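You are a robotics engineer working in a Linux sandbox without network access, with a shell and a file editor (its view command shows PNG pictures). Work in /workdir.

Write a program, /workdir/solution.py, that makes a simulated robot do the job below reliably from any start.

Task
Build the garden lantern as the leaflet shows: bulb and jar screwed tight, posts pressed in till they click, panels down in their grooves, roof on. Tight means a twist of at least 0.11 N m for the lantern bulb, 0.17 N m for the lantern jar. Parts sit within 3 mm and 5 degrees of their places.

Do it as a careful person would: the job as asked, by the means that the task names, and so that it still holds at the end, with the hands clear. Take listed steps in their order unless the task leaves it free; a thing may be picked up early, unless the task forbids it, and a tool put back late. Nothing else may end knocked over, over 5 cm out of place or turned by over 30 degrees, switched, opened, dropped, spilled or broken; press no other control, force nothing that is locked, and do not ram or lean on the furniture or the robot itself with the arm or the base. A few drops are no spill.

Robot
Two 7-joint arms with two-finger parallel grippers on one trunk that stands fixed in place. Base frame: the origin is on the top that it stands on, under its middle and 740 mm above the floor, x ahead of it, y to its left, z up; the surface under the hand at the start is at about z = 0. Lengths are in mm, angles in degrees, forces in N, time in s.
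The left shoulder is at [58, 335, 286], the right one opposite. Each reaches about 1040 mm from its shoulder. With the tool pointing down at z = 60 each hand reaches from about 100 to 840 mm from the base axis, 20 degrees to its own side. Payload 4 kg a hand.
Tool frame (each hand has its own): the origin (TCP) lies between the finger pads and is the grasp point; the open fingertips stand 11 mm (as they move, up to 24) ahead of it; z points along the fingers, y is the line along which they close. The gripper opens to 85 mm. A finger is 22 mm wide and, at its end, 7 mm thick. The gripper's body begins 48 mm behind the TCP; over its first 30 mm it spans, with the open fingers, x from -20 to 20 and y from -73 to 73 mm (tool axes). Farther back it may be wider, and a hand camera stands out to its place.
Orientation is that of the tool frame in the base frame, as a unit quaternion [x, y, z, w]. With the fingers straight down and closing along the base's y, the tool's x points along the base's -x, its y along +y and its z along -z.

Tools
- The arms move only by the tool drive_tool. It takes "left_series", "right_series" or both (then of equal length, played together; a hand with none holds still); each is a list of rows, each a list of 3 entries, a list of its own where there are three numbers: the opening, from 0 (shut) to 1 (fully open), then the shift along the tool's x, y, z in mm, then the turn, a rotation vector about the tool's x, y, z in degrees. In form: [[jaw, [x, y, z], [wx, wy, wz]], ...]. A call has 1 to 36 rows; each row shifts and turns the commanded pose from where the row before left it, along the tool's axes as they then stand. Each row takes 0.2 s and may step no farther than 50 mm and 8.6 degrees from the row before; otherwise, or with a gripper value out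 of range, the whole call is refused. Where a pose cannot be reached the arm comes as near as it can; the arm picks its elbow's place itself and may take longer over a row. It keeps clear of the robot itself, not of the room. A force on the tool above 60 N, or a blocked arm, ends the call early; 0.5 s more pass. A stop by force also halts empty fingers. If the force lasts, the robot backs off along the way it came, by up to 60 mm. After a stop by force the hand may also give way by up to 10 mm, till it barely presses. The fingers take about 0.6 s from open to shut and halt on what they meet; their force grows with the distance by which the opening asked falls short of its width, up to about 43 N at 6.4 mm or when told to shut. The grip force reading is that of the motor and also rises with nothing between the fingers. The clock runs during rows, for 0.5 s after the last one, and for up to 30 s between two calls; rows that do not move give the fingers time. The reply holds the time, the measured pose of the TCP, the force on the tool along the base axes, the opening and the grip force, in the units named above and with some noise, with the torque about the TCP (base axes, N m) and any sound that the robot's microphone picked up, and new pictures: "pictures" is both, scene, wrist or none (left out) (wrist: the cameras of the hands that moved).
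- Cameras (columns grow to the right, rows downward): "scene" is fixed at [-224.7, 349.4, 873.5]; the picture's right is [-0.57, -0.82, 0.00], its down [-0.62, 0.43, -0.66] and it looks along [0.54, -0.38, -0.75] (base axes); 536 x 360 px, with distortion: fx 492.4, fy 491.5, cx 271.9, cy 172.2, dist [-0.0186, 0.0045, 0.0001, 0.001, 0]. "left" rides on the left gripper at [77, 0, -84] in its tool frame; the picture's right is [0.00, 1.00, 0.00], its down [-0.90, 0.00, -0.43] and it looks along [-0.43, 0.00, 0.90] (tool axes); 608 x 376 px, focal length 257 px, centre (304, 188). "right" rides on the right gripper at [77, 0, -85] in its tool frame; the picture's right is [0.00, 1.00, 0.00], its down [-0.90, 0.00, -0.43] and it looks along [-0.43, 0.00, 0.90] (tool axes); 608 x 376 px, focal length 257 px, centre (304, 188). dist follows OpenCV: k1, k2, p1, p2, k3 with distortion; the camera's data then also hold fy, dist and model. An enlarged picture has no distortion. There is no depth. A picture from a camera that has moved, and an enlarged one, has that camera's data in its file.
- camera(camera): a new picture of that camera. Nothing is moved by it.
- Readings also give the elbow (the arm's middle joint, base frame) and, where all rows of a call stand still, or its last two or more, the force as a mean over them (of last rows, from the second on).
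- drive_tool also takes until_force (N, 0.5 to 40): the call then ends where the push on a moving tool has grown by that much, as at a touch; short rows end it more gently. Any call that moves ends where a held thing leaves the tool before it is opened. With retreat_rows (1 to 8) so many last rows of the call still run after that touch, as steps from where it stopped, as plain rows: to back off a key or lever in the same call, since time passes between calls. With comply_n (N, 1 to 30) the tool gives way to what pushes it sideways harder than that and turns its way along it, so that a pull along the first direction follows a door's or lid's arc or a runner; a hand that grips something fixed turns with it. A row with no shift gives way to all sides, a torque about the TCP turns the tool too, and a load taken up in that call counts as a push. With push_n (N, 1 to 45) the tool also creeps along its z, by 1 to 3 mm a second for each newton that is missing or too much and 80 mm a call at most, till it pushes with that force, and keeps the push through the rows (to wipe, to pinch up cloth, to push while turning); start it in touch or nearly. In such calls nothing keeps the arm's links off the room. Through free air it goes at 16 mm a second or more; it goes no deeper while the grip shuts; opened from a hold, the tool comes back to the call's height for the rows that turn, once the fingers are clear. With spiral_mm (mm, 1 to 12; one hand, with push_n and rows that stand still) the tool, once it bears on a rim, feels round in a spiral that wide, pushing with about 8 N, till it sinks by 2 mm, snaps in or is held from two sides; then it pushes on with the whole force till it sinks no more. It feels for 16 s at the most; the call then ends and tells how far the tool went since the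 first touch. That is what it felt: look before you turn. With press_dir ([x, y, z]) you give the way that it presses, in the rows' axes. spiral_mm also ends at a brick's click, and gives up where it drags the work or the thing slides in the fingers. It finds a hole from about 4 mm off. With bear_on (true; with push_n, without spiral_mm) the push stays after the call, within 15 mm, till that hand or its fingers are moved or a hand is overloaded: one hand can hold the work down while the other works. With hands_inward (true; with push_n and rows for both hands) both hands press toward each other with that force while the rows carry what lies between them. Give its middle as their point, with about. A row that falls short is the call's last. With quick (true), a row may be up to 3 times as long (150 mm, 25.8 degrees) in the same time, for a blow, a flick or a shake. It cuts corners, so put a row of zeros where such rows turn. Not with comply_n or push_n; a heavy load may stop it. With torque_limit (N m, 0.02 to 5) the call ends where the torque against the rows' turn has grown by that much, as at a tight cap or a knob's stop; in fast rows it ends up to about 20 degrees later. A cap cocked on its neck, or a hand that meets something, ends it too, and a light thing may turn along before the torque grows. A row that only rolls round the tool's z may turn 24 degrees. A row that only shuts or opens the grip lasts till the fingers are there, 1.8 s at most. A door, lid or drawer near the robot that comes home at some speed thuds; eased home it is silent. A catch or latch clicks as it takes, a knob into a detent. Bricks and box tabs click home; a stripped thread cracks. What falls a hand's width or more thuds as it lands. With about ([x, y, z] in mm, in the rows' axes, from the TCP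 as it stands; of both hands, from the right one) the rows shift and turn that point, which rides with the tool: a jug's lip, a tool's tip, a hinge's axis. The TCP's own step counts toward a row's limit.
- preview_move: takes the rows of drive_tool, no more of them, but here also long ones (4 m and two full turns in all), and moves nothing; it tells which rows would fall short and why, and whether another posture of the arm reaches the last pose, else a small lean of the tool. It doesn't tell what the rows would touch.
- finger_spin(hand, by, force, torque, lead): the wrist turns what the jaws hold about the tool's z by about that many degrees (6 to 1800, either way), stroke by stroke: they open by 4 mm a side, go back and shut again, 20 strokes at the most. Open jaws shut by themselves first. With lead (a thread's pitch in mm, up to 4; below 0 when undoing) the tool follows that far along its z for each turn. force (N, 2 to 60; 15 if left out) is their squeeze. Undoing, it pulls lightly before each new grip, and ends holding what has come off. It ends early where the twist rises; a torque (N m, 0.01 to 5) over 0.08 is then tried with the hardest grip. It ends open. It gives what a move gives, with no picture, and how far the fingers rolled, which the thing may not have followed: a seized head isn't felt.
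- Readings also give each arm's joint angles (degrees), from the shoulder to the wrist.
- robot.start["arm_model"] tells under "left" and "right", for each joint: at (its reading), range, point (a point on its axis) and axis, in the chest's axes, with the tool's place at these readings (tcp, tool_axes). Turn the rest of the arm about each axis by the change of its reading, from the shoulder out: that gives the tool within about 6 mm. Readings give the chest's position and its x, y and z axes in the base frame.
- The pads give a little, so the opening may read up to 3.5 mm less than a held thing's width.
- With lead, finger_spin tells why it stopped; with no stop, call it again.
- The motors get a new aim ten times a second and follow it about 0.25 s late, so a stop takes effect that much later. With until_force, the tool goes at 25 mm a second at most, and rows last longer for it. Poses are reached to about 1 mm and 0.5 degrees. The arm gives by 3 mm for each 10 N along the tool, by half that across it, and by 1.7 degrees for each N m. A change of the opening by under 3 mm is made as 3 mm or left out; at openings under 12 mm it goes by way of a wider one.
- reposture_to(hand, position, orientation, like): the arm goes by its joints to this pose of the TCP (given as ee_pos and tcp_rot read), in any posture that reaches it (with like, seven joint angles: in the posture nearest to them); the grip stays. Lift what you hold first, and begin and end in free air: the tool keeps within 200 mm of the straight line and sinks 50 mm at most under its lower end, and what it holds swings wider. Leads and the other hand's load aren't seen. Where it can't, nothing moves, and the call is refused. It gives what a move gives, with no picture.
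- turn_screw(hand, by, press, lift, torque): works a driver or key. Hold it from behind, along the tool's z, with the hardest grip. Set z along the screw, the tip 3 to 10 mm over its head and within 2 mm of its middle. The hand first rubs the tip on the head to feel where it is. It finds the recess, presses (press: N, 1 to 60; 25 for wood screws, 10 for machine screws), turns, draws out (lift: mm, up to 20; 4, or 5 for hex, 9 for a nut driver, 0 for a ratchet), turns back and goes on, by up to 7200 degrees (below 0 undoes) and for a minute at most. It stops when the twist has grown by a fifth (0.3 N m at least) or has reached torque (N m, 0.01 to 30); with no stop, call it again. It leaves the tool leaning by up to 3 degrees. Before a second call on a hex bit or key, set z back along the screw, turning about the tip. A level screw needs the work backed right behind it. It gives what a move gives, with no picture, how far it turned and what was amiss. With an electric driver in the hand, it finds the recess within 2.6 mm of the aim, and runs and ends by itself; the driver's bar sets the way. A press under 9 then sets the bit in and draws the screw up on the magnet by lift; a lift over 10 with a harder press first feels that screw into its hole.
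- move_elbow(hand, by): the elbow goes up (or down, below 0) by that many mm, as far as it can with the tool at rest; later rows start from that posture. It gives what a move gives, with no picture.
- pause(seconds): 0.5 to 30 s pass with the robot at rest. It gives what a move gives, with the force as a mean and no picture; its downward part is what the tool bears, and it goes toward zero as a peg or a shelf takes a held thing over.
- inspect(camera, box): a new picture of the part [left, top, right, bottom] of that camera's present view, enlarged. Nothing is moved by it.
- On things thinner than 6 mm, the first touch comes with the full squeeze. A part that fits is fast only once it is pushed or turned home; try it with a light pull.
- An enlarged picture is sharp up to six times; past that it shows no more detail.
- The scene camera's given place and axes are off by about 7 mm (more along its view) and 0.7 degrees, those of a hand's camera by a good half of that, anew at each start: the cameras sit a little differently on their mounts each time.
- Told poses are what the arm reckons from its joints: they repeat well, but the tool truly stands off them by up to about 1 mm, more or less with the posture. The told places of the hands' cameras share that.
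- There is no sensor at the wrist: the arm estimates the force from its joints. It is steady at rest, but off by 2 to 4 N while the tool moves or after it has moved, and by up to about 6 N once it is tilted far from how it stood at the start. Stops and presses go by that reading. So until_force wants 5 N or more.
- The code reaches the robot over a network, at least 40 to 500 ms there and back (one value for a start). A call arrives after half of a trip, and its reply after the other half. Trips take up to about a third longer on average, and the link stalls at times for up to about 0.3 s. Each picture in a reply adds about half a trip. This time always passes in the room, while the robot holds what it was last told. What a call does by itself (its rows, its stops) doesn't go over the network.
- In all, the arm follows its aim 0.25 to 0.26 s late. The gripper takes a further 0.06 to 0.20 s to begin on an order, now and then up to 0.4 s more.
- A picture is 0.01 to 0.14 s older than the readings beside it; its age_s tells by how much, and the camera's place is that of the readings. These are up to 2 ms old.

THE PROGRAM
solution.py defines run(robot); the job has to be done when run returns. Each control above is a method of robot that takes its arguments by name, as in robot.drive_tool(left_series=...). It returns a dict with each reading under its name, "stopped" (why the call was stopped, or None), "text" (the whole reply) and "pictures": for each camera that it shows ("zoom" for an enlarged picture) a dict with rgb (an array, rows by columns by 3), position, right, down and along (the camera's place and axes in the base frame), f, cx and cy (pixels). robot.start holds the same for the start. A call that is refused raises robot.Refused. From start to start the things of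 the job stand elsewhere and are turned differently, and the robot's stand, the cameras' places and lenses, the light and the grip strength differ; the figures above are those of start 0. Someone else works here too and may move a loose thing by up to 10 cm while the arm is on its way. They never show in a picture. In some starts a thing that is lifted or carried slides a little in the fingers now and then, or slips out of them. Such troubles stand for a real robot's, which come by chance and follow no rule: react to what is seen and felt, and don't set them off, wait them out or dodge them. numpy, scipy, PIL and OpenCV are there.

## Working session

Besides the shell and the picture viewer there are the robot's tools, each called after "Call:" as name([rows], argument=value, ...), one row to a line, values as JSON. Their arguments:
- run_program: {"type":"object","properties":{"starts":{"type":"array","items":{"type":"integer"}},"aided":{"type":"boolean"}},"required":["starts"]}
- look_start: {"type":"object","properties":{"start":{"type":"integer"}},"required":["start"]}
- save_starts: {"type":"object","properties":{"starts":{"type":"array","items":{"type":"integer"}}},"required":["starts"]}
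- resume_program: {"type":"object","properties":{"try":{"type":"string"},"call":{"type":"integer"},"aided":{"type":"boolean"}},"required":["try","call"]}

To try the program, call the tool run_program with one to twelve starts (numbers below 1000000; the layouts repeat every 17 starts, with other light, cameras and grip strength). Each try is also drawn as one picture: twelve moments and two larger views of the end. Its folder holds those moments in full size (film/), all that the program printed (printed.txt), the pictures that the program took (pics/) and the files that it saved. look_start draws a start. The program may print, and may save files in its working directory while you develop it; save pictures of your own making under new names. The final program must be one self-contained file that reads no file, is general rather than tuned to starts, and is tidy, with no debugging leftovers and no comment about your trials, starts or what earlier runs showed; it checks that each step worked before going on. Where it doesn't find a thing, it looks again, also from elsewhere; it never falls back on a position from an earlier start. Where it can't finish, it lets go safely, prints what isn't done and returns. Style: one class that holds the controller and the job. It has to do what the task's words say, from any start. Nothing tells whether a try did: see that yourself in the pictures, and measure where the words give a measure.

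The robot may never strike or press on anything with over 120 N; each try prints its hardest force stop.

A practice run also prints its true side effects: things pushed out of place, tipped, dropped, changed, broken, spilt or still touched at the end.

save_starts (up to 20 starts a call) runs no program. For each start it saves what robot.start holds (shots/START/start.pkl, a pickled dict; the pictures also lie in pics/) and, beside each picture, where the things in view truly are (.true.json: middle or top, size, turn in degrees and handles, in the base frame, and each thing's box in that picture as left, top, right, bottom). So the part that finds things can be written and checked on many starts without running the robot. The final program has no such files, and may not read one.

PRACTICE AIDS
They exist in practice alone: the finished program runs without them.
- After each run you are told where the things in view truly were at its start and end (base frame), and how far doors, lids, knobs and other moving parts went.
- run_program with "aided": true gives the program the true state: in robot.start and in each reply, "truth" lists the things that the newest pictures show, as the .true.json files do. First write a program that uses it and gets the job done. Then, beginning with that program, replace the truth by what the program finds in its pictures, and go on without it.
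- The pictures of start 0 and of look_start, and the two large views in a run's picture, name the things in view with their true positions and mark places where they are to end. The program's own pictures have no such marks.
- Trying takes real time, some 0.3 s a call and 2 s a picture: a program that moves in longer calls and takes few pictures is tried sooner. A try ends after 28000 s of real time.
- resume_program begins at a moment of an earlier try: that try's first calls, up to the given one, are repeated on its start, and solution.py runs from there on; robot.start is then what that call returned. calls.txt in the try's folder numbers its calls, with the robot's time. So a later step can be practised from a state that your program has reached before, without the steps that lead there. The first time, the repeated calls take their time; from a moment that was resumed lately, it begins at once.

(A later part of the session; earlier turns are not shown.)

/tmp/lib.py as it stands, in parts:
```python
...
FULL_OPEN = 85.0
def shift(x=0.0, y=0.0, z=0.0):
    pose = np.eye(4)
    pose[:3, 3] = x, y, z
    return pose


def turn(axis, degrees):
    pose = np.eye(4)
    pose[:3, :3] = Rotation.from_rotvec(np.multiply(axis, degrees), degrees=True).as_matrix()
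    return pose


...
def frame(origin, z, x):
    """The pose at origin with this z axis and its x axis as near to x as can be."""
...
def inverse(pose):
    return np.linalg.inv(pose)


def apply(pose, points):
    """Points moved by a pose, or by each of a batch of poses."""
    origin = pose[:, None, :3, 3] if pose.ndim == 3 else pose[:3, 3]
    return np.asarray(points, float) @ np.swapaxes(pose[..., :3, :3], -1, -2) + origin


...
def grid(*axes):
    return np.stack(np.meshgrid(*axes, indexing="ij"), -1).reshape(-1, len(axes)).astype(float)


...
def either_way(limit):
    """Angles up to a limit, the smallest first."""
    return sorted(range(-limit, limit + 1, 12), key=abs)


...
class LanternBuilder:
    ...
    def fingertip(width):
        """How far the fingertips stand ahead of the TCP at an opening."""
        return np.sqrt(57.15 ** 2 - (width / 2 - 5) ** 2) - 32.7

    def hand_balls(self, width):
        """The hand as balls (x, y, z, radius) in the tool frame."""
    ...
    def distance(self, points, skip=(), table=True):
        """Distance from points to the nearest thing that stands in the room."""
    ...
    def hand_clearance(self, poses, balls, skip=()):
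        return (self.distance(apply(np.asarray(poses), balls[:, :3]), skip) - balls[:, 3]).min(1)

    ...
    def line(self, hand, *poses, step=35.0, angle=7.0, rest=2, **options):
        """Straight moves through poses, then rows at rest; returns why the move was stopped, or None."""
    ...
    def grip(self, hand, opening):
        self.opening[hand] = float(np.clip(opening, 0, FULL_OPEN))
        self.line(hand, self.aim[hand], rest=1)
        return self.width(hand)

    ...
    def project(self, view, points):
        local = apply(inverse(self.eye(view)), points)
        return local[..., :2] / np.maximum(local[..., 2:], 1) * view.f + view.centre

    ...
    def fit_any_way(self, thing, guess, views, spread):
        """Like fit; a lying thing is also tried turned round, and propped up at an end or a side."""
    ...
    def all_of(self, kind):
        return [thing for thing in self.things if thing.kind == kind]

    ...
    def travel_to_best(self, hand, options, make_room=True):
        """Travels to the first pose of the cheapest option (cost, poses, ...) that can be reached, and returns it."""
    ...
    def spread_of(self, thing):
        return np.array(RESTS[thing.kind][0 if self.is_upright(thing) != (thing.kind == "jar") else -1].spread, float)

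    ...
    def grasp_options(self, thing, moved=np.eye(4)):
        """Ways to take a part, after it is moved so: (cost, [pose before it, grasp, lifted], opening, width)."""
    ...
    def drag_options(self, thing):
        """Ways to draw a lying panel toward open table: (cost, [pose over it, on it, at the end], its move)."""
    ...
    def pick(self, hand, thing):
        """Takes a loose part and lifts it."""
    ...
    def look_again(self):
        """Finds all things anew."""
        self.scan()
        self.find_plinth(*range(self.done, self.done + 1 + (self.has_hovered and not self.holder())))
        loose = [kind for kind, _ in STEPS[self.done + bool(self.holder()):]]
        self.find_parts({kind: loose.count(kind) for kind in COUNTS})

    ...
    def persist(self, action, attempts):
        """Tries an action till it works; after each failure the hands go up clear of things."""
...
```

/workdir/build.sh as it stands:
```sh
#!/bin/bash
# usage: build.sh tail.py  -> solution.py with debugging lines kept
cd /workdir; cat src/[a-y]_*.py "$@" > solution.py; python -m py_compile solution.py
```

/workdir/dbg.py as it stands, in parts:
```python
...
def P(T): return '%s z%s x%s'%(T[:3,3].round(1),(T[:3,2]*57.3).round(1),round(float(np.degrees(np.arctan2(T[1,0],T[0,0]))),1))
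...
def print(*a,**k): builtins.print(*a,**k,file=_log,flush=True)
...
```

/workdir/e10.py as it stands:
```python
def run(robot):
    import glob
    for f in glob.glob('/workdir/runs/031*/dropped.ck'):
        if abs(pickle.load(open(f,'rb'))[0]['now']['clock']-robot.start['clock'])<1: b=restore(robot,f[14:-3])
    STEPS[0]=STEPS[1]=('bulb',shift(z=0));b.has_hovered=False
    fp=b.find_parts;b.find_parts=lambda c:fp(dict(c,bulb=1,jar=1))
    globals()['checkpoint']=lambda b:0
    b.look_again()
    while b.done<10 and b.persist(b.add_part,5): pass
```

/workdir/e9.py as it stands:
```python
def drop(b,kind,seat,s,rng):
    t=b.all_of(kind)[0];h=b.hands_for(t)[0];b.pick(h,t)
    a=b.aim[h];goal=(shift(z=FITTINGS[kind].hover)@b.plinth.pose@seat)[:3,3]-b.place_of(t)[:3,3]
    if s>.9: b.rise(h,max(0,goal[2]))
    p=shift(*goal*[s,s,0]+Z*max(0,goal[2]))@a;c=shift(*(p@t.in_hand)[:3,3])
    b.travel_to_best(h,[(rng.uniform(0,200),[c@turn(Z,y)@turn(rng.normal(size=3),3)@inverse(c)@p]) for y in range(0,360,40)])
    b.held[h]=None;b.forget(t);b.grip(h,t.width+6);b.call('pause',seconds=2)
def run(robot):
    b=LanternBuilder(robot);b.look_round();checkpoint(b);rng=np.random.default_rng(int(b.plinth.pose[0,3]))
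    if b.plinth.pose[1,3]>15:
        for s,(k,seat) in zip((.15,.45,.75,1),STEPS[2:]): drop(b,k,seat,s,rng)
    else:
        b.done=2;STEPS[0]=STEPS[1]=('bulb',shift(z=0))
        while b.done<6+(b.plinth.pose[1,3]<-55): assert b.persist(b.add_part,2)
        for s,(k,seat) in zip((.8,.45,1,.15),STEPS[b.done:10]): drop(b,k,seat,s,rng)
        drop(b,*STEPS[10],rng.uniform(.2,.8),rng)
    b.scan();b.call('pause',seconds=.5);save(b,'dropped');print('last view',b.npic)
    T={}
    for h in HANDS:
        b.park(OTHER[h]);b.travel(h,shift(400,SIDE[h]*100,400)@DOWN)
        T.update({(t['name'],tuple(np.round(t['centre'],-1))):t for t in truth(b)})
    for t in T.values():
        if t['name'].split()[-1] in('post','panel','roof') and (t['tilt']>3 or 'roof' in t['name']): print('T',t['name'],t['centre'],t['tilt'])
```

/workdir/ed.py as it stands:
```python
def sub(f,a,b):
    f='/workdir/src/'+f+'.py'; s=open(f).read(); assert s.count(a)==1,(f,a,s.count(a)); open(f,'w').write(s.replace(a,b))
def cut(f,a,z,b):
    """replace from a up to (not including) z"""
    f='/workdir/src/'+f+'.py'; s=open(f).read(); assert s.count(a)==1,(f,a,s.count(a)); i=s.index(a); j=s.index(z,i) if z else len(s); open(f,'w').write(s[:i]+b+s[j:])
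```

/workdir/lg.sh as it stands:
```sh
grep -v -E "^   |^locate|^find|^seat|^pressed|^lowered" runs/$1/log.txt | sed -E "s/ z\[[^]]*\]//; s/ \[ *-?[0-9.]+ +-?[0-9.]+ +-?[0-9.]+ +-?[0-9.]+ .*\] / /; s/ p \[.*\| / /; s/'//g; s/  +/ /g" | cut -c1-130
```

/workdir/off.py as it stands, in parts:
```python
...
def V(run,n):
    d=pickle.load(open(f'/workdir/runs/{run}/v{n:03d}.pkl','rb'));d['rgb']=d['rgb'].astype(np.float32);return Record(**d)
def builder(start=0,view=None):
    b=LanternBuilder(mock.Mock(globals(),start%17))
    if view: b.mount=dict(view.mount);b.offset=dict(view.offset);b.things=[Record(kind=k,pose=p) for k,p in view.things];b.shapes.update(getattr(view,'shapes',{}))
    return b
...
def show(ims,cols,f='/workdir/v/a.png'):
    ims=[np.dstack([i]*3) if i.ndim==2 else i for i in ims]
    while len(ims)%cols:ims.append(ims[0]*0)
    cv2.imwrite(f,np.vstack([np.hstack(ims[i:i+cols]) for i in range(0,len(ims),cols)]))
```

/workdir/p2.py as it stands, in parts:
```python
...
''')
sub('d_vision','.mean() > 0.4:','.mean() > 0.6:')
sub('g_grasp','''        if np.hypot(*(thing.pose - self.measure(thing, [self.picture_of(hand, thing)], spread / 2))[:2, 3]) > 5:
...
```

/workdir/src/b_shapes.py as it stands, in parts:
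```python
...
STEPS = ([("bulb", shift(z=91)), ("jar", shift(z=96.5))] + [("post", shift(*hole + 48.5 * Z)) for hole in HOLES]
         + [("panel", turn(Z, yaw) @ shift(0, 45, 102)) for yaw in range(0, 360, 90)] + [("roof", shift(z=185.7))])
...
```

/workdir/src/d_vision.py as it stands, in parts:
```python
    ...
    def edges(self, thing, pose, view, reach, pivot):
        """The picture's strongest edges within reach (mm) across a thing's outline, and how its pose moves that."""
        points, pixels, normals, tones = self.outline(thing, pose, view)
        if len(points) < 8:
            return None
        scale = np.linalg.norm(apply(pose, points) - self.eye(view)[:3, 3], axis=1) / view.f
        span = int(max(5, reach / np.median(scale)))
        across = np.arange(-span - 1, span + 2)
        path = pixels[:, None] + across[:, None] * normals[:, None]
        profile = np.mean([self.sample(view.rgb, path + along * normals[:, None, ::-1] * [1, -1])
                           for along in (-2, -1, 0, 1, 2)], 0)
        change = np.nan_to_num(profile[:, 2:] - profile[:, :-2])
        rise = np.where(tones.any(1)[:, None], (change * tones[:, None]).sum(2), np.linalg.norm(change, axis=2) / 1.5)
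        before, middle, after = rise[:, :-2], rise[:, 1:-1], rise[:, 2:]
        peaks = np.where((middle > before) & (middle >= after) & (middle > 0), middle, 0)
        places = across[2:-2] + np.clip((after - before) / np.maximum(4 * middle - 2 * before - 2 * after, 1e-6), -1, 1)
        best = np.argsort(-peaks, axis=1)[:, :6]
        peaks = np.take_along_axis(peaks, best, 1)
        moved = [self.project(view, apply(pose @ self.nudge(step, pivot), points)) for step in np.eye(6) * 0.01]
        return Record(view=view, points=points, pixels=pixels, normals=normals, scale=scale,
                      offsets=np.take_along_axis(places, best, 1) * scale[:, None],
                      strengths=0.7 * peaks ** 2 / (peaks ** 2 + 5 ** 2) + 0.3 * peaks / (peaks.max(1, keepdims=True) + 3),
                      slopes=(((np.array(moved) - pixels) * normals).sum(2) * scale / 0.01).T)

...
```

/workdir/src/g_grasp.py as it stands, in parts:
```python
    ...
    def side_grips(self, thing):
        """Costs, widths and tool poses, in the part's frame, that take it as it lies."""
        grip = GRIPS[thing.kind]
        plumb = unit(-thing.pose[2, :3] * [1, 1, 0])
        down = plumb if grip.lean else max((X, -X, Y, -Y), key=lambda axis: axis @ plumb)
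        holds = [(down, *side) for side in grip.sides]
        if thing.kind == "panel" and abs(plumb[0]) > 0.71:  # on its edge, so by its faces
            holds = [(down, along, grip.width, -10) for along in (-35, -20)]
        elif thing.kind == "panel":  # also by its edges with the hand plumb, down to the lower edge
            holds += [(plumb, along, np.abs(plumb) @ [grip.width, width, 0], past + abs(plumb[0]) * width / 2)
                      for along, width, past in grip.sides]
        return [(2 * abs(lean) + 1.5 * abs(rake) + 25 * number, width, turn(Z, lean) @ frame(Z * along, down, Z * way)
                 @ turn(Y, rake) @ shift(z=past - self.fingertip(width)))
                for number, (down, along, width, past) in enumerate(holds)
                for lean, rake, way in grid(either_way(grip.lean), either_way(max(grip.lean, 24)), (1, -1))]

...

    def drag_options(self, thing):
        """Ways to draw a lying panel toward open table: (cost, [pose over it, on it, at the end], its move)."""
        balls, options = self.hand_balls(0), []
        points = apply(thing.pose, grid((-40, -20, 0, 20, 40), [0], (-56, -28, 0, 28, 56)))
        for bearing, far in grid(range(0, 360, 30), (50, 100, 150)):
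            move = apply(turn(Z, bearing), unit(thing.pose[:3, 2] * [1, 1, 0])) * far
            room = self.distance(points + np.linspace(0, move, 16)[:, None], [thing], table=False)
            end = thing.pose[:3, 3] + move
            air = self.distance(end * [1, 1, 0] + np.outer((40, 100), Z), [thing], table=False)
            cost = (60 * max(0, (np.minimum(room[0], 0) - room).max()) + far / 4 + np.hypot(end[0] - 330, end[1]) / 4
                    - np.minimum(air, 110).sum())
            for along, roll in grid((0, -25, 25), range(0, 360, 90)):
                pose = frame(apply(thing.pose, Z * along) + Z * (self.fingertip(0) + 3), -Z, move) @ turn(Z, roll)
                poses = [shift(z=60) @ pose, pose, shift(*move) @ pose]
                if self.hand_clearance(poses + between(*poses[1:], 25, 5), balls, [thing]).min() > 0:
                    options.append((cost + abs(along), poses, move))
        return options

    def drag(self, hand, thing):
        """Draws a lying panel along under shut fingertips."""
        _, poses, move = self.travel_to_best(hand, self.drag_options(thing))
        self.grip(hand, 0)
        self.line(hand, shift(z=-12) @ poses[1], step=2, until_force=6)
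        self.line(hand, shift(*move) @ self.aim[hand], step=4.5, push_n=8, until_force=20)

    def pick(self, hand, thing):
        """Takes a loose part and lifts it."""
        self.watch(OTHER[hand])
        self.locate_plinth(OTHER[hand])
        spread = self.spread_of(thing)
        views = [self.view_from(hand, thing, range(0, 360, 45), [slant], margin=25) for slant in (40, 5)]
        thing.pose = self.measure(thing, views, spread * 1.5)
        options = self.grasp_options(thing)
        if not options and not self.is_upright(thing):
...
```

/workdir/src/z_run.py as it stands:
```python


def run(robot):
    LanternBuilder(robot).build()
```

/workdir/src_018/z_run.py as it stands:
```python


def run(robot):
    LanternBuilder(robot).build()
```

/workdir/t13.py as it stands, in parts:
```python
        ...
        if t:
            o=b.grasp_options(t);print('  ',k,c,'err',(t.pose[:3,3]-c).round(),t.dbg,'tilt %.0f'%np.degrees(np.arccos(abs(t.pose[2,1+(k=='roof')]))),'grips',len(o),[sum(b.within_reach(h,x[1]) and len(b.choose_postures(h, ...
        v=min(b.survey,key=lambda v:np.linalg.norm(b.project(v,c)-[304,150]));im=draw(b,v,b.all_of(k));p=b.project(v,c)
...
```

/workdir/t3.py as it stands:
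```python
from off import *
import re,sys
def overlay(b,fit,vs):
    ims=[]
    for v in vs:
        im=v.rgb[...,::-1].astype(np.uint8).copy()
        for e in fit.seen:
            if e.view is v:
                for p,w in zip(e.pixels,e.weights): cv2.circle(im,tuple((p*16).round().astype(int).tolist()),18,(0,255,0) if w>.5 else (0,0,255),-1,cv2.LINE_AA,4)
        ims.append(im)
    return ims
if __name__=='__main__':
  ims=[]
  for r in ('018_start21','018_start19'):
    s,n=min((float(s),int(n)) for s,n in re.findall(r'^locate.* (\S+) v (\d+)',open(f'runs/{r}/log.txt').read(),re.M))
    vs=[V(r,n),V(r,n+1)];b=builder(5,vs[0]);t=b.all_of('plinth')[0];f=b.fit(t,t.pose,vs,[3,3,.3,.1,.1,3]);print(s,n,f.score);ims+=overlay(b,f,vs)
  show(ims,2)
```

```bash
cd /workdir && bash lg.sh 032_start1; echo; bash lg.sh 033_start5
```

```text
measure panel [ 97.8 115.7 2.5] x54.2 0.88 moved [1. 1.5] v 12
measure panel [ 97.5 115.8 1.6] x54.1 0.98 moved [1. 1.6] v 14
pick left cost 111 short -1.3 width 80.9 937.2
 !drive_tool t 944.6 heard: thud / stopped in row 10 (left hand): the held thing left the tool; cp is now the measured one
At 946 s: the panel has left the left hand.
At [add_part, fetch, hand_over, grip, line, call]
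measure panel [315.8 283. 32.8] x0.0 0.88 moved [0.5 0.2] v 26
At 1093 s: the panel had to be slid clear.
At [add_part, fetch, pick]
measure panel [485.2 -9.4 16.4] x8.6 0.9 moved [1.7 0.3] v 39
At 1254 s: the panel had to be slid clear.
At [add_part, fetch, pick]
measure panel [314.9 399.2 2.4] x0.6 0.81 moved [1.6 0.9] v 52
measure panel [315. 399.1 1.6] x0.7 0.98 moved [0.8 1.1] v 54
pick left cost 35 short -3.7 width 80.9 1403.4
held panel change [ 0.2 -0.2 0.7] [ 0. -0.7 -0.3] [0.81, 0] v 55
taken 2.7 [-0.4 -0.3 -0.3] [-1.7 2.9 1.4] 1430.1
At 1447 s: the right hand finds no way to where it should go.
At [add_part, insert, hover, travel_to_best]
held panel change [-0.6 0.3 -0.4] [-0.1 0.1 -0.2] [0.86, 0] v 66
DONE panel 1616.0
measure panel [388.9 81.3 9.3] x31.2 0.87 moved [1.1 0.9] v 73
measure panel [388.9 81.2 8. ] x31.3 0.98 moved [1.4 1.1] v 75
pick left cost 198 short 0.0 width 80.9 1654.6
held panel change [-1.1 0.2 2.1] [-0.3 0.8 -1.5] [0.72, 0] v 76
taken 2.7 [0.9 0.9 0.1] [-2.4 2.2 0.3] 1685.8
held panel change [ 0.7 0.3 -0.4] [-0. 1.2 -0.1] [0.89, 0] v 79
DONE panel 1750.7
measure panel [498.8 22.7 2.5] x-0.1 0.98 moved [1.2 0.6] v 86
At 1790 s: the panel had to be slid clear.
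At [add_part, fetch, pick]
measure panel [499. -26.9 2.9] x-0.4 0.9 moved [2. 1.1] v 99
At 1960 s: the panel had to be slid clear.
At [add_part, fetch, pick]
measure panel [519.9 -66. 3. ] x-0.0 0.97 moved [2.9 4.3] v 112
At 2099 s: the left hand finds no way to where it should go.
At [add_part, fetch, pick, drag, travel_to_best]
measure panel [519.3 -65.4 2.1] x-0.1 0.81 moved [2.8 2.1] v 125
At 2227 s: the right hand finds no way to where it should go.
At [add_part, fetch, pick, drag, travel_to_best]
measure panel [519.9 -65.3 2. ] x-0.1 0.98 moved [2.1 3.4] v 138
At 2361 s: the right hand finds no way to where it should go.
At [add_part, fetch, pick, drag, travel_to_best]

measure panel [123.3 80.4 41.5] x171.9 0.97 moved [0.6 0.9] v 12
measure panel [123.7 80.3 41.8] x179.7 0.96 moved [0.5 0.1] v 14
pick left cost 36 short -0.0 width 2.9 888.9
held panel change [ 0.2 -0.1 -0. ] [ 0.2 0. -0.3] [0.89, 0] v 15
taken 2.9 [ 4.6 0.7 -3.1] [ 2. -3.7 0.6] 928.0
held panel change [0.4 0.4 0.2] [-0. 0.7 0.1] [0.86, 0] v 18
DONE panel 995.8
measure panel [ 384.8 -186.6 7.6] x115.8 0.97 moved [0.7 0.9] v 25
At 1029 s: the panel had to be slid clear.
At [add_part, fetch, pick]
measure panel [504.9 120.3 21.3] x-0.7 0.93 moved [28.1 4.3] v 38
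At 1186 s: the panel had to be slid clear.
At [add_part, fetch, pick]
measure panel [505.5 90.3 2.4] x-4.4 0.98 moved [1.5 2. ] v 51
At 1349 s: the panel had to be slid clear.
At [add_part, fetch, pick]
measure panel [ 435.5 -188.9 7.3] x115.7 0.97 moved [1. 1.] v 64
At 1502 s: the panel had to be slid clear.
At [add_part, fetch, pick]
measure panel [501.3 40.1 1.5] x-4.2 0.96 moved [1.2 1. ] v 77
At 1644 s: the panel had to be slid clear.
At [add_part, fetch, pick]
```

```bash
cd /workdir && cat > p4.py <<'E'
from ed import *
cut('g_grasp','    def drag_options(','    def pick(','''    def drag_options(self, thing):
        """Ways to draw a lying panel, in two legs, to where a hand has room: (cost, [over it, on it, corner, end])."""
        points = apply(thing.pose, grid(range(-40, 41, 20), [0], range(-56, 57, 16)))
        points = np.vstack([points, points * [1, 1, 0] + 3 * Z])  # as it lies, and once it has slid down
        corners = np.cumsum(self.random.normal(size=(2, 600, 3)) * [70, 70, 0], 0)
        ways = np.concatenate([np.linspace(0, corners[0], 12), np.linspace(*corners, 12)])
        inside = np.array([self.distance(points + at[:, None], [thing], table=False) < 1 for at in ways]).sum(2)
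        rubbing = np.maximum(0, np.diff(inside, axis=0)).sum(0)
        grasp = frame(thing.pose[:3, 3] * [1, 1, 0] + 40 * Z, -Z, thing.pose[:3, 2])
        room = self.hand_clearance([shift(*end) @ grasp for end in corners[1]], self.hand_balls(FULL_OPEN), [thing])
        costs = (60 * rubbing + 15 * np.maximum(0, 18 - room) + np.linalg.norm(np.diff(ways, axis=0), axis=2).sum(0) / 4
                 + np.linalg.norm((grasp[:3, 3] + corners[1] - 330 * X) * [1, 0.4, 0], axis=1) / 2)
        options = []
        for way in (way for way in np.argsort(costs)[:20] if rubbing[way] < 4):
            for along, roll in grid((0, -25, 25), range(0, 360, 90)):
                pose = frame(apply(thing.pose, Z * along) + Z * (self.fingertip(0) + 10), -Z, grasp[:3, 0]) @ turn(Z, roll)
                poses = [shift(*move) @ pose for move in (50 * Z, 0 * Z, *corners[:, way])]
                track = poses + [shift(*move) @ pose for move in ways[::3, way]]
                if self.hand_clearance(track, self.hand_balls(0), [thing]).min() > 5:
                    options.append((costs[way] + abs(along), poses))
        return options

    def drag(self, hand, thing):
        """Draws a lying panel along under shut fingertips."""
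        poses = self.travel_to_best(hand, self.drag_options(thing))[1]
        self.grip(hand, 0)
        self.line(hand, shift(z=-20) @ poses[1], step=2, until_force=6)
        touch = self.aim[hand] @ inverse(poses[1])
        self.line(hand, touch @ poses[2], touch @ poses[3], step=4.5, push_n=8, until_force=20)

''')
sub('g_grasp','''        holds = [(down, *side) for side in grip.sides]
''','''        holds, rakes = [(down, *side) for side in grip.sides], either_way(grip.lean)
''')
sub('g_grasp','''holds = [(down, along, grip.width, -10) for along in (-35, -20)]''','''holds, rakes = [(down, along, grip.width, -10) for along in (-35, -20)], either_way(24)''')
sub('g_grasp','either_way(max(grip.lean, 24)), (1, -1))]','rakes, (1, -1))]')
E
python p4.py; python - <<'E'
s=open('/workdir/t13.py').read()
s=s.replace("[(int(c),m.round()) for c,_,m in","[(int(c),m[2][:2,3].round(),m[3][:2,3].round()) for c,m in").replace("o=b.grasp_options(t);print","o=b.grasp_options(t);o or print")
open('/workdir/t13.py','w').write(s)
s=open('/workdir/e9.py').read()
s=s.replace("+Z*max(0,goal[2]))@a","+Z*max(30*(kind=='post'),goal[2]))@a").replace("(.15,.45,.75,1)","(.1,.4,.7,1)")
s+='''    b.done=2;STEPS[0]=STEPS[1]=('bulb',shift(z=0))
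    fp=b.find_parts;b.find_parts=lambda c:fp(dict(c,bulb=1,jar=1));b.look_again()
    globals()['tru']=lambda *a:0
    while b.done<6 and b.persist(b.add_part,4): pass
'''
open('/workdir/e9.py','w').write(s)
E
python t13.py | grep panel; ./build.sh dbg.py e10.py
```

```text
   panel [433.  65.  17.] err [-0. -0.  1.] (0.69, 0.79) tilt 15 grips 0 [0, 0] []
   panel [466. 111.  12.] err [-0. -0.  1.] (0.59, 0.8) tilt 16 grips 0 [0, 0] [(312, array([531., 273.]), array([562., 328.]))]
   panel [315. 283.  33.] err [ 1. -0.  0.] (0.7, 0.88) tilt 16 grips 0 [0, 0] [(83, array([316., 310.]), array([309., 342.]))]
   panel [485.  -8.  17.] err [ 1. -1. -1.] (0.59, 0.87) tilt 22 grips 0 [0, 0] []
   panel [ 385. -186.    7.] err [ 0. -1.  0.] (0.64, 0.93) tilt 6 grips 0 [0, 0] []
   panel [505. 120.  21.] err [-25.   0. -13.] (0.52, 0.54) tilt 27 grips 0 [0, 0] [(177, array([472.,  25.]), array([459.,  46.]))]
```

```bash
cd /workdir && python - <<'E'
from ed import *
sub('g_grasp','''        options = []
        for way in (way for way in np.argsort(costs)[:20] if rubbing[way] < 4):
''','''        free = self.distance(points + corners[:, :, None], [each for each in self.things if each.kind != "leaflet"], False)
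        costs[free.min((0, 2)) < 0] = np.inf  # the leaflet must stay in its place
        options = []
        for way in np.argsort(costs)[:min(40, np.isfinite(costs).sum())]:
''')
E
python t13.py | grep panel; ./build.sh dbg.py e9.py
```

```text
   panel [433.  65.  17.] err [-0. -0.  1.] (0.69, 0.79) tilt 15 grips 0 [0, 0] []
   panel [466. 111.  12.] err [-0. -0.  1.] (0.59, 0.8) tilt 16 grips 0 [0, 0] [(312, array([531., 273.]), array([562., 328.]))]
   panel [315. 283.  33.] err [ 1. -0.  0.] (0.7, 0.88) tilt 16 grips 0 [0, 0] [(83, array([316., 310.]), array([309., 342.]))]
   panel [485.  -8.  17.] err [ 1. -1. -1.] (0.59, 0.87) tilt 22 grips 0 [0, 0] []
   panel [ 385. -186.    7.] err [ 0. -1.  0.] (0.64, 0.93) tilt 6 grips 0 [0, 0] [(645, array([ 441., -188.]), array([ 460., -195.]))]
   panel [505. 120.  21.] err [-25.   0. -13.] (0.52, 0.54) tilt 27 grips 0 [0, 0] [(177, array([472.,  25.]), array([459.,  46.]))]
```

Call:
run_program(starts=[4,6], aided=true)

```text
start 4: the program crashed; ended at 715 s after 338 calls; force stops 0; side effects: none; picture: runs/034_start4/film.png
truly, at the start (base frame, mm): lantern plinth middle [298.0, 92.0, 40.0], turned -120.0 degrees; pierced panel middle [228.0, 373.0, 65.0], turned -83.0 degrees; pierced panel middle [287.0, 381.0, 65.0], turned -83.0 degrees; pierced panel middle [347.0, 389.0, 65.0], turned -83.0 degrees; pierced panel middle [406.0, 397.0, 65.0], turned -83.0 degrees; lantern roof middle [375.0, -140.0, 45.0], turned 48.0 degrees; lantern bulb middle [474.0, 226.0, 15.0], turned -38.0 degrees; lantern jar middle [371.0, 276.0, 57.0], turned -83.0 degrees; grooved post middle [239.0, -126.0, 77.0], turned -94.0 degrees; grooved post middle [236.0, -180.0, 77.0], turned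 -94.0 degrees; grooved post middle [232.0, -234.0, 77.0], turned -94.0 degrees; grooved post middle [229.0, -288.0, 77.0], turned -94.0 degrees; lantern leaflet middle [608.0, 51.0, 133.0], turned -88.0 degrees; post board middle [329.0, -213.0, 14.0], turned -94.0 degrees; panel board middle [323.0, 340.0, 16.0], turned -83.0 degrees
truly, at the end (base frame, mm): lantern plinth middle [298.0, 92.0, 40.0], turned -121.0 degrees; pierced panel middle [228.0, 373.0, 65.0], turned -83.0 degrees; pierced panel middle [287.0, 381.0, 65.0], turned -83.0 degrees; pierced panel middle [347.0, 389.0, 65.0], turned -83.0 degrees; pierced panel middle [406.0, 397.0, 65.0], turned -83.0 degrees; lantern roof middle [375.0, -140.0, 45.0], turned 48.0 degrees; lantern bulb middle [474.0, 226.0, 15.0], turned -38.0 degrees; lantern jar middle [371.0, 276.0, 57.0], turned -83.0 degrees; grooved post middle [377.0, 203.0, 8.0], turned 90.0 degrees; grooved post middle [293.0, -33.0, 67.0], turned -90.0 degrees; grooved post middle [246.0, -30.0, 8.0], turned 176.0 degrees; grooved post middle [282.0, 154.0, 95.0], turned 150.0 degrees; panel board middle [323.0, 340.0, 16.0], turned -83.0 degrees; lantern leaflet middle [608.0, 51.0, 133.0], turned -88.0 degrees; post board middle [329.0, -213.0, 14.0], turned -94.0 degrees
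Traceback (most recent call last):
  File "solution.py", line 1506, in run
    while b.done<6 and b.persist(b.add_part,4): pass
                       ~~~~~~~~~^^^^^^^^^^^^^^
  File "solution.py", line 1408, in persist
    action(attempt)
    ~~~~~~^^^^^^^^^
  File "solution.py", line 1402, in add_part
    print('DONE', kind, self.now['clock']); checkpoint(self)  #DBG
                                            ~~~~~~~~~~^^^^^^
  File "solution.py", line 1479, in checkpoint
    b.call('pause',seconds=.5); save(b,'step%d'%b.done)
                                ~~~~^^^^^^^^^^^^^^^^^^^
  File "solution.py", line 1467, in save
    pickle.dump((d,b.start),open(name+'.ck','wb'))
    ~~~~~~~~~~~^^^^^^^^^^^^^^^^^^^^^^^^^^^^^^^^^^^
AttributeError: Can't get local object 'run.<locals>.<lambda>'

start 6: the program ran to its end; ended at 870 s after 381 calls; force stops 0; side effects: none; picture: runs/034_start6/film.png
truly, at the start (base frame, mm): lantern plinth middle [292.0, 51.0, 40.0], turned -46.0 degrees; pierced panel middle [248.0, 375.0, 65.0], turned -88.0 degrees; pierced panel middle [308.0, 378.0, 65.0], turned -88.0 degrees; pierced panel middle [368.0, 380.0, 65.0], turned -88.0 degrees; pierced panel middle [428.0, 383.0, 65.0], turned -88.0 degrees; lantern roof middle [357.0, -303.0, 44.0], turned 68.0 degrees; lantern bulb middle [284.0, 289.0, 25.0], turned -118.0 degrees; lantern jar middle [409.0, 258.0, 35.0], turned -161.0 degrees; grooved post middle [208.0, -113.0, 77.0], turned -86.0 degrees; grooved post middle [212.0, -167.0, 77.0], turned -86.0 degrees; grooved post middle [215.0, -221.0, 77.0], turned -86.0 degrees; grooved post middle [219.0, -275.0, 77.0], turned -86.0 degrees; lantern leaflet middle [603.0, 29.0, 133.0], turned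 -91.0 degrees; panel board middle [340.0, 334.0, 16.0], turned -88.0 degrees; post board middle [308.0, -188.0, 14.0], turned -86.0 degrees
truly, at the end (base frame, mm): lantern plinth middle [292.0, 51.0, 40.0], turned -46.0 degrees; pierced panel middle [248.0, 375.0, 65.0], turned -88.0 degrees; pierced panel middle [308.0, 378.0, 65.0], turned -88.0 degrees; pierced panel middle [368.0, 380.0, 65.0], turned -88.0 degrees; pierced panel middle [428.0, 383.0, 65.0], turned -88.0 degrees; lantern roof middle [357.0, -303.0, 44.0], turned 68.0 degrees; lantern bulb middle [284.0, 289.0, 25.0], turned -118.0 degrees; lantern jar middle [409.0, 258.0, 35.0], turned -161.0 degrees; grooved post middle [357.0, -28.0, 34.0], turned -6.0 degrees; grooved post middle [308.0, -105.0, 17.0], turned 88.0 degrees; grooved post middle [233.0, -41.0, 13.0], turned -146.0 degrees; grooved post middle [222.0, -248.0, 17.0], turned -86.0 degrees; post board middle [308.0, -188.0, 14.0], turned -86.0 degrees; lantern leaflet middle [603.0, 29.0, 133.0], turned -91.0 degrees; panel board middle [340.0, 334.0, 16.0], turned -88.0 degrees
```

```bash
cd /workdir && bash lg.sh 034_start4 | awk '/last view/{n=1} n' | grep -v "^At \["; echo; bash lg.sh 034_start6 | awk '/last view/{n=1} n'| grep -v "^At \["
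```

```text
last view 44
T lantern roof [375.0, -140.0, 45.0] 0
T grooved post [377.0, 203.0, 8.0] 90
T grooved post [246.0, -30.0, 8.0] 90
T grooved post [273.0, -264.0, 17.0] 90
measure post [240.3 -32. 1.8] x174.2 0.67 moved [2.8 9.1] v 56
At 491 s: the right hand finds no way to where it should go.
measure post [ 272.9 -264. 16.3] x90.9 0.68 moved [0.9 1.6] v 69
measure post [ 273.9 -263.9 17.4] x21.9 0.63 moved [1.5 2.5] v 71
pick left cost 51 short -0.8 width 16.3 637.9
held post change [ 0.9 -0.4 0.4] [-0. 0.7 -0.1] [0.59, 0] v 72
taken 16.3 [0.4 1.3 1.4] [ 1.9 -0.3 -1.3] 662.6
held post change [0.9 0.1 0.9] [ 0. 0.6 -0.5] [0.87, 0] v 75
 !drive_tool t 711.3 heard: snap
DONE post 713.5

last view 44
T lantern roof [357.0, -303.0, 44.0] 6
T grooved post [357.0, -28.0, 34.0] 106
T grooved post [308.0, -105.0, 17.0] 90
T grooved post [267.0, -102.0, 17.0] 90
T grooved post [222.0, -248.0, 17.0] 90
measure post [ 265.3 -102.4 15.4] x-148.6 0.67 moved [ 2.1 14.2] v 56
At 518 s: the post had to be slid clear.
measure post [ 222.2 -248.1 17.7] x-65.9 0.68 moved [1.1 0.8] v 69
measure post [ 222. -248.5 17.5] x16.6 0.51 moved [0.5 0.9] v 71
At 645 s: the post is not where it was.
measure post [ 221. -248.3 16.7] x101.2 0.59 moved [0.8 1.3] v 83
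At 749 s: the right hand finds no way to where it should go.
measure post [357.5 -28.3 34. ] x-121.9 0.64 moved [ 4.5 179.1] v 96
measure post [352. -28.7 32.7] x-125.4 0.49 moved [5.6 1.2] v 98
At 861 s: the post is not where it was.
```

```bash
cd /workdir && cat > t14.py <<'E'
from t3 import *
ims=[]
for r,ns in(('034_start6',(69,70)),('034_start6',(71,)),('034_start6',(98,)),('034_start4',(56,57))):
    vs=[V(r,n) for n in ns];b=builder(5,vs[0]);t=min(b.all_of('post'),key=lambda t:np.linalg.norm(b.project(vs[0],t.pose[:3,3])-[304,188]))
    f=b.fit_any_way(t,t.pose,vs,b.spread_of(t)*1.5);print(ns,P(f.pose),f.pose[2,:3],f.score);ims+=overlay(b,f,vs)
show([cv2.resize(i,None,fx=.7,fy=.7,interpolation=cv2.INTER_AREA) for i in ims],3)
E
python t14.py
```

```text
(69, 70) [ 222.2 -248.1   17.7] z[-57.1  -4.6   0.1] x-65.9 [1. 0. 0.] 0.6820849390064171
(71,) [ 222.2 -248.6   15.8] z[-57.1  -5.1   0. ] x94.9 [ 1.   -0.03  0.  ] 0.650455870769066
(98,) [347.3 -31.8  57. ] z[ -9.7 -56.2   5.4] x146.3 [ 0.97 -0.21  0.09] 0.5122265291080621
(56, 57) [240.1 -29.9   1.5] z[ 4.2 57.1  0.2] x-179.4 [1.   0.05 0.  ] 0.6392628098248117
```

View /workdir/v/a.png

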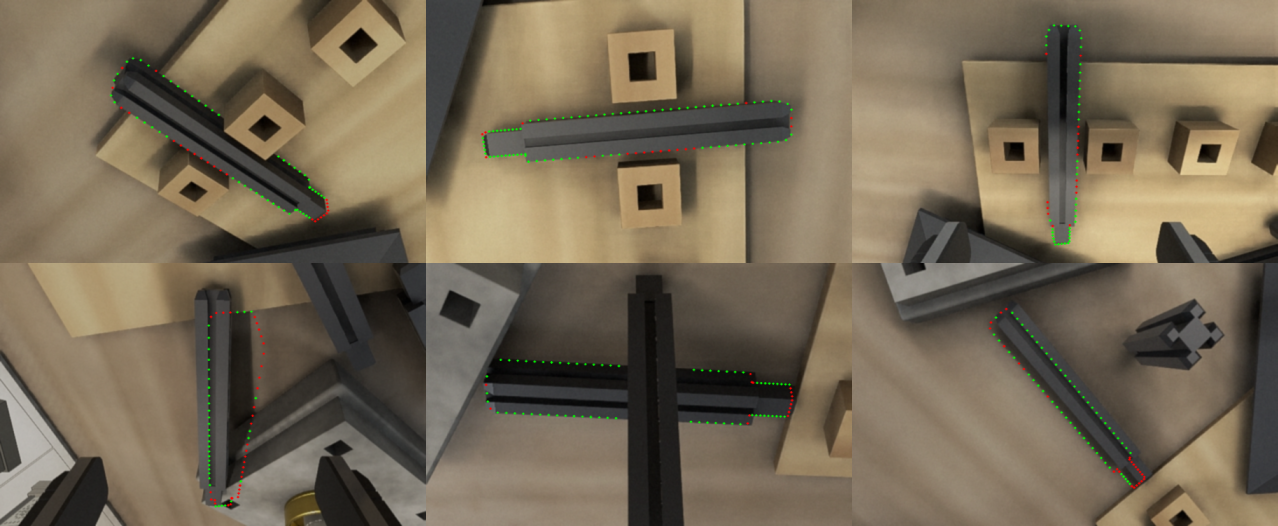

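```bash
cd /workdir && python - <<'E'
from ed import *
sub('d_vision','''        before, middle, after = rise''','''        if thing.kind == "post":  # its lit face differs from shaded wood only in hue
            rise = np.maximum(rise, change @ (1.5, 0, -1.5))
        before, middle, after = rise''')
E
python t14.py; ./build.sh dbg.py src/z_run.py; cp -r src src_035; (python mockjob.py 4 2>&1 | tail -1 &  python mockjob.py 9 2>&1 | tail -1 & python mockjob.py 2 2>&1 | tail -1; wait) | cut -c1-200
```

```text
(69, 70) [ 222.2 -248.1   17.8] z[-57.1  -4.6   0.1] x-72.8 [1.   0.01 0.  ] 0.7905655067161709
(71,) [ 222.  -248.5   18. ] z[-57.1  -4.7   1.5] x-5.4 [1.   0.   0.03] 0.8792452726101528
(98,) [356.3 -31.5  37.8] z[ -6.9 -55.6 -12.2] x-127.6 [ 0.97 -0.12 -0.21] 0.5551871233732156
(56, 57) [245.2 -30.9   7.4] z[ 4.1 57.2  0.1] x-4.7 [ 1.   -0.09  0.  ] 0.7857716533992447
4 AttributeError("'types.SimpleNamespace' object has no attribute 'rgb'") ridges:836 < merit:842 < fit_any_way:851 < measure:1093 < pick:1160 < fetch:1377 < add_part:1394 < persist:1410 < build:1436 c
9 AttributeError("'types.SimpleNamespace' object has no attribute 'rgb'") ridges:836 < merit:842 < fit_any_way:851 < measure:1093 < pick:1160 < fetch:1377 < add_part:1394 < persist:1410 < build:1436 c
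2 AttributeError("'types.SimpleNamespace' object has no attribute 'rgb'") ridges:836 < merit:842 < fit_any_way:851 < measure:1093 < pick:1160 < fetch:1377 < add_part:1394 < persist:1410 < build:1436 c
```

```bash
cd /workdir && grep -n "LanternBuilder" mockjob.py | head -5 | cut -c1-160
```

```text
18:L=LanternBuilder;L.find=find;L.fit=fit;L.calibrate=lambda self,h,f,l:f[0].pose
```

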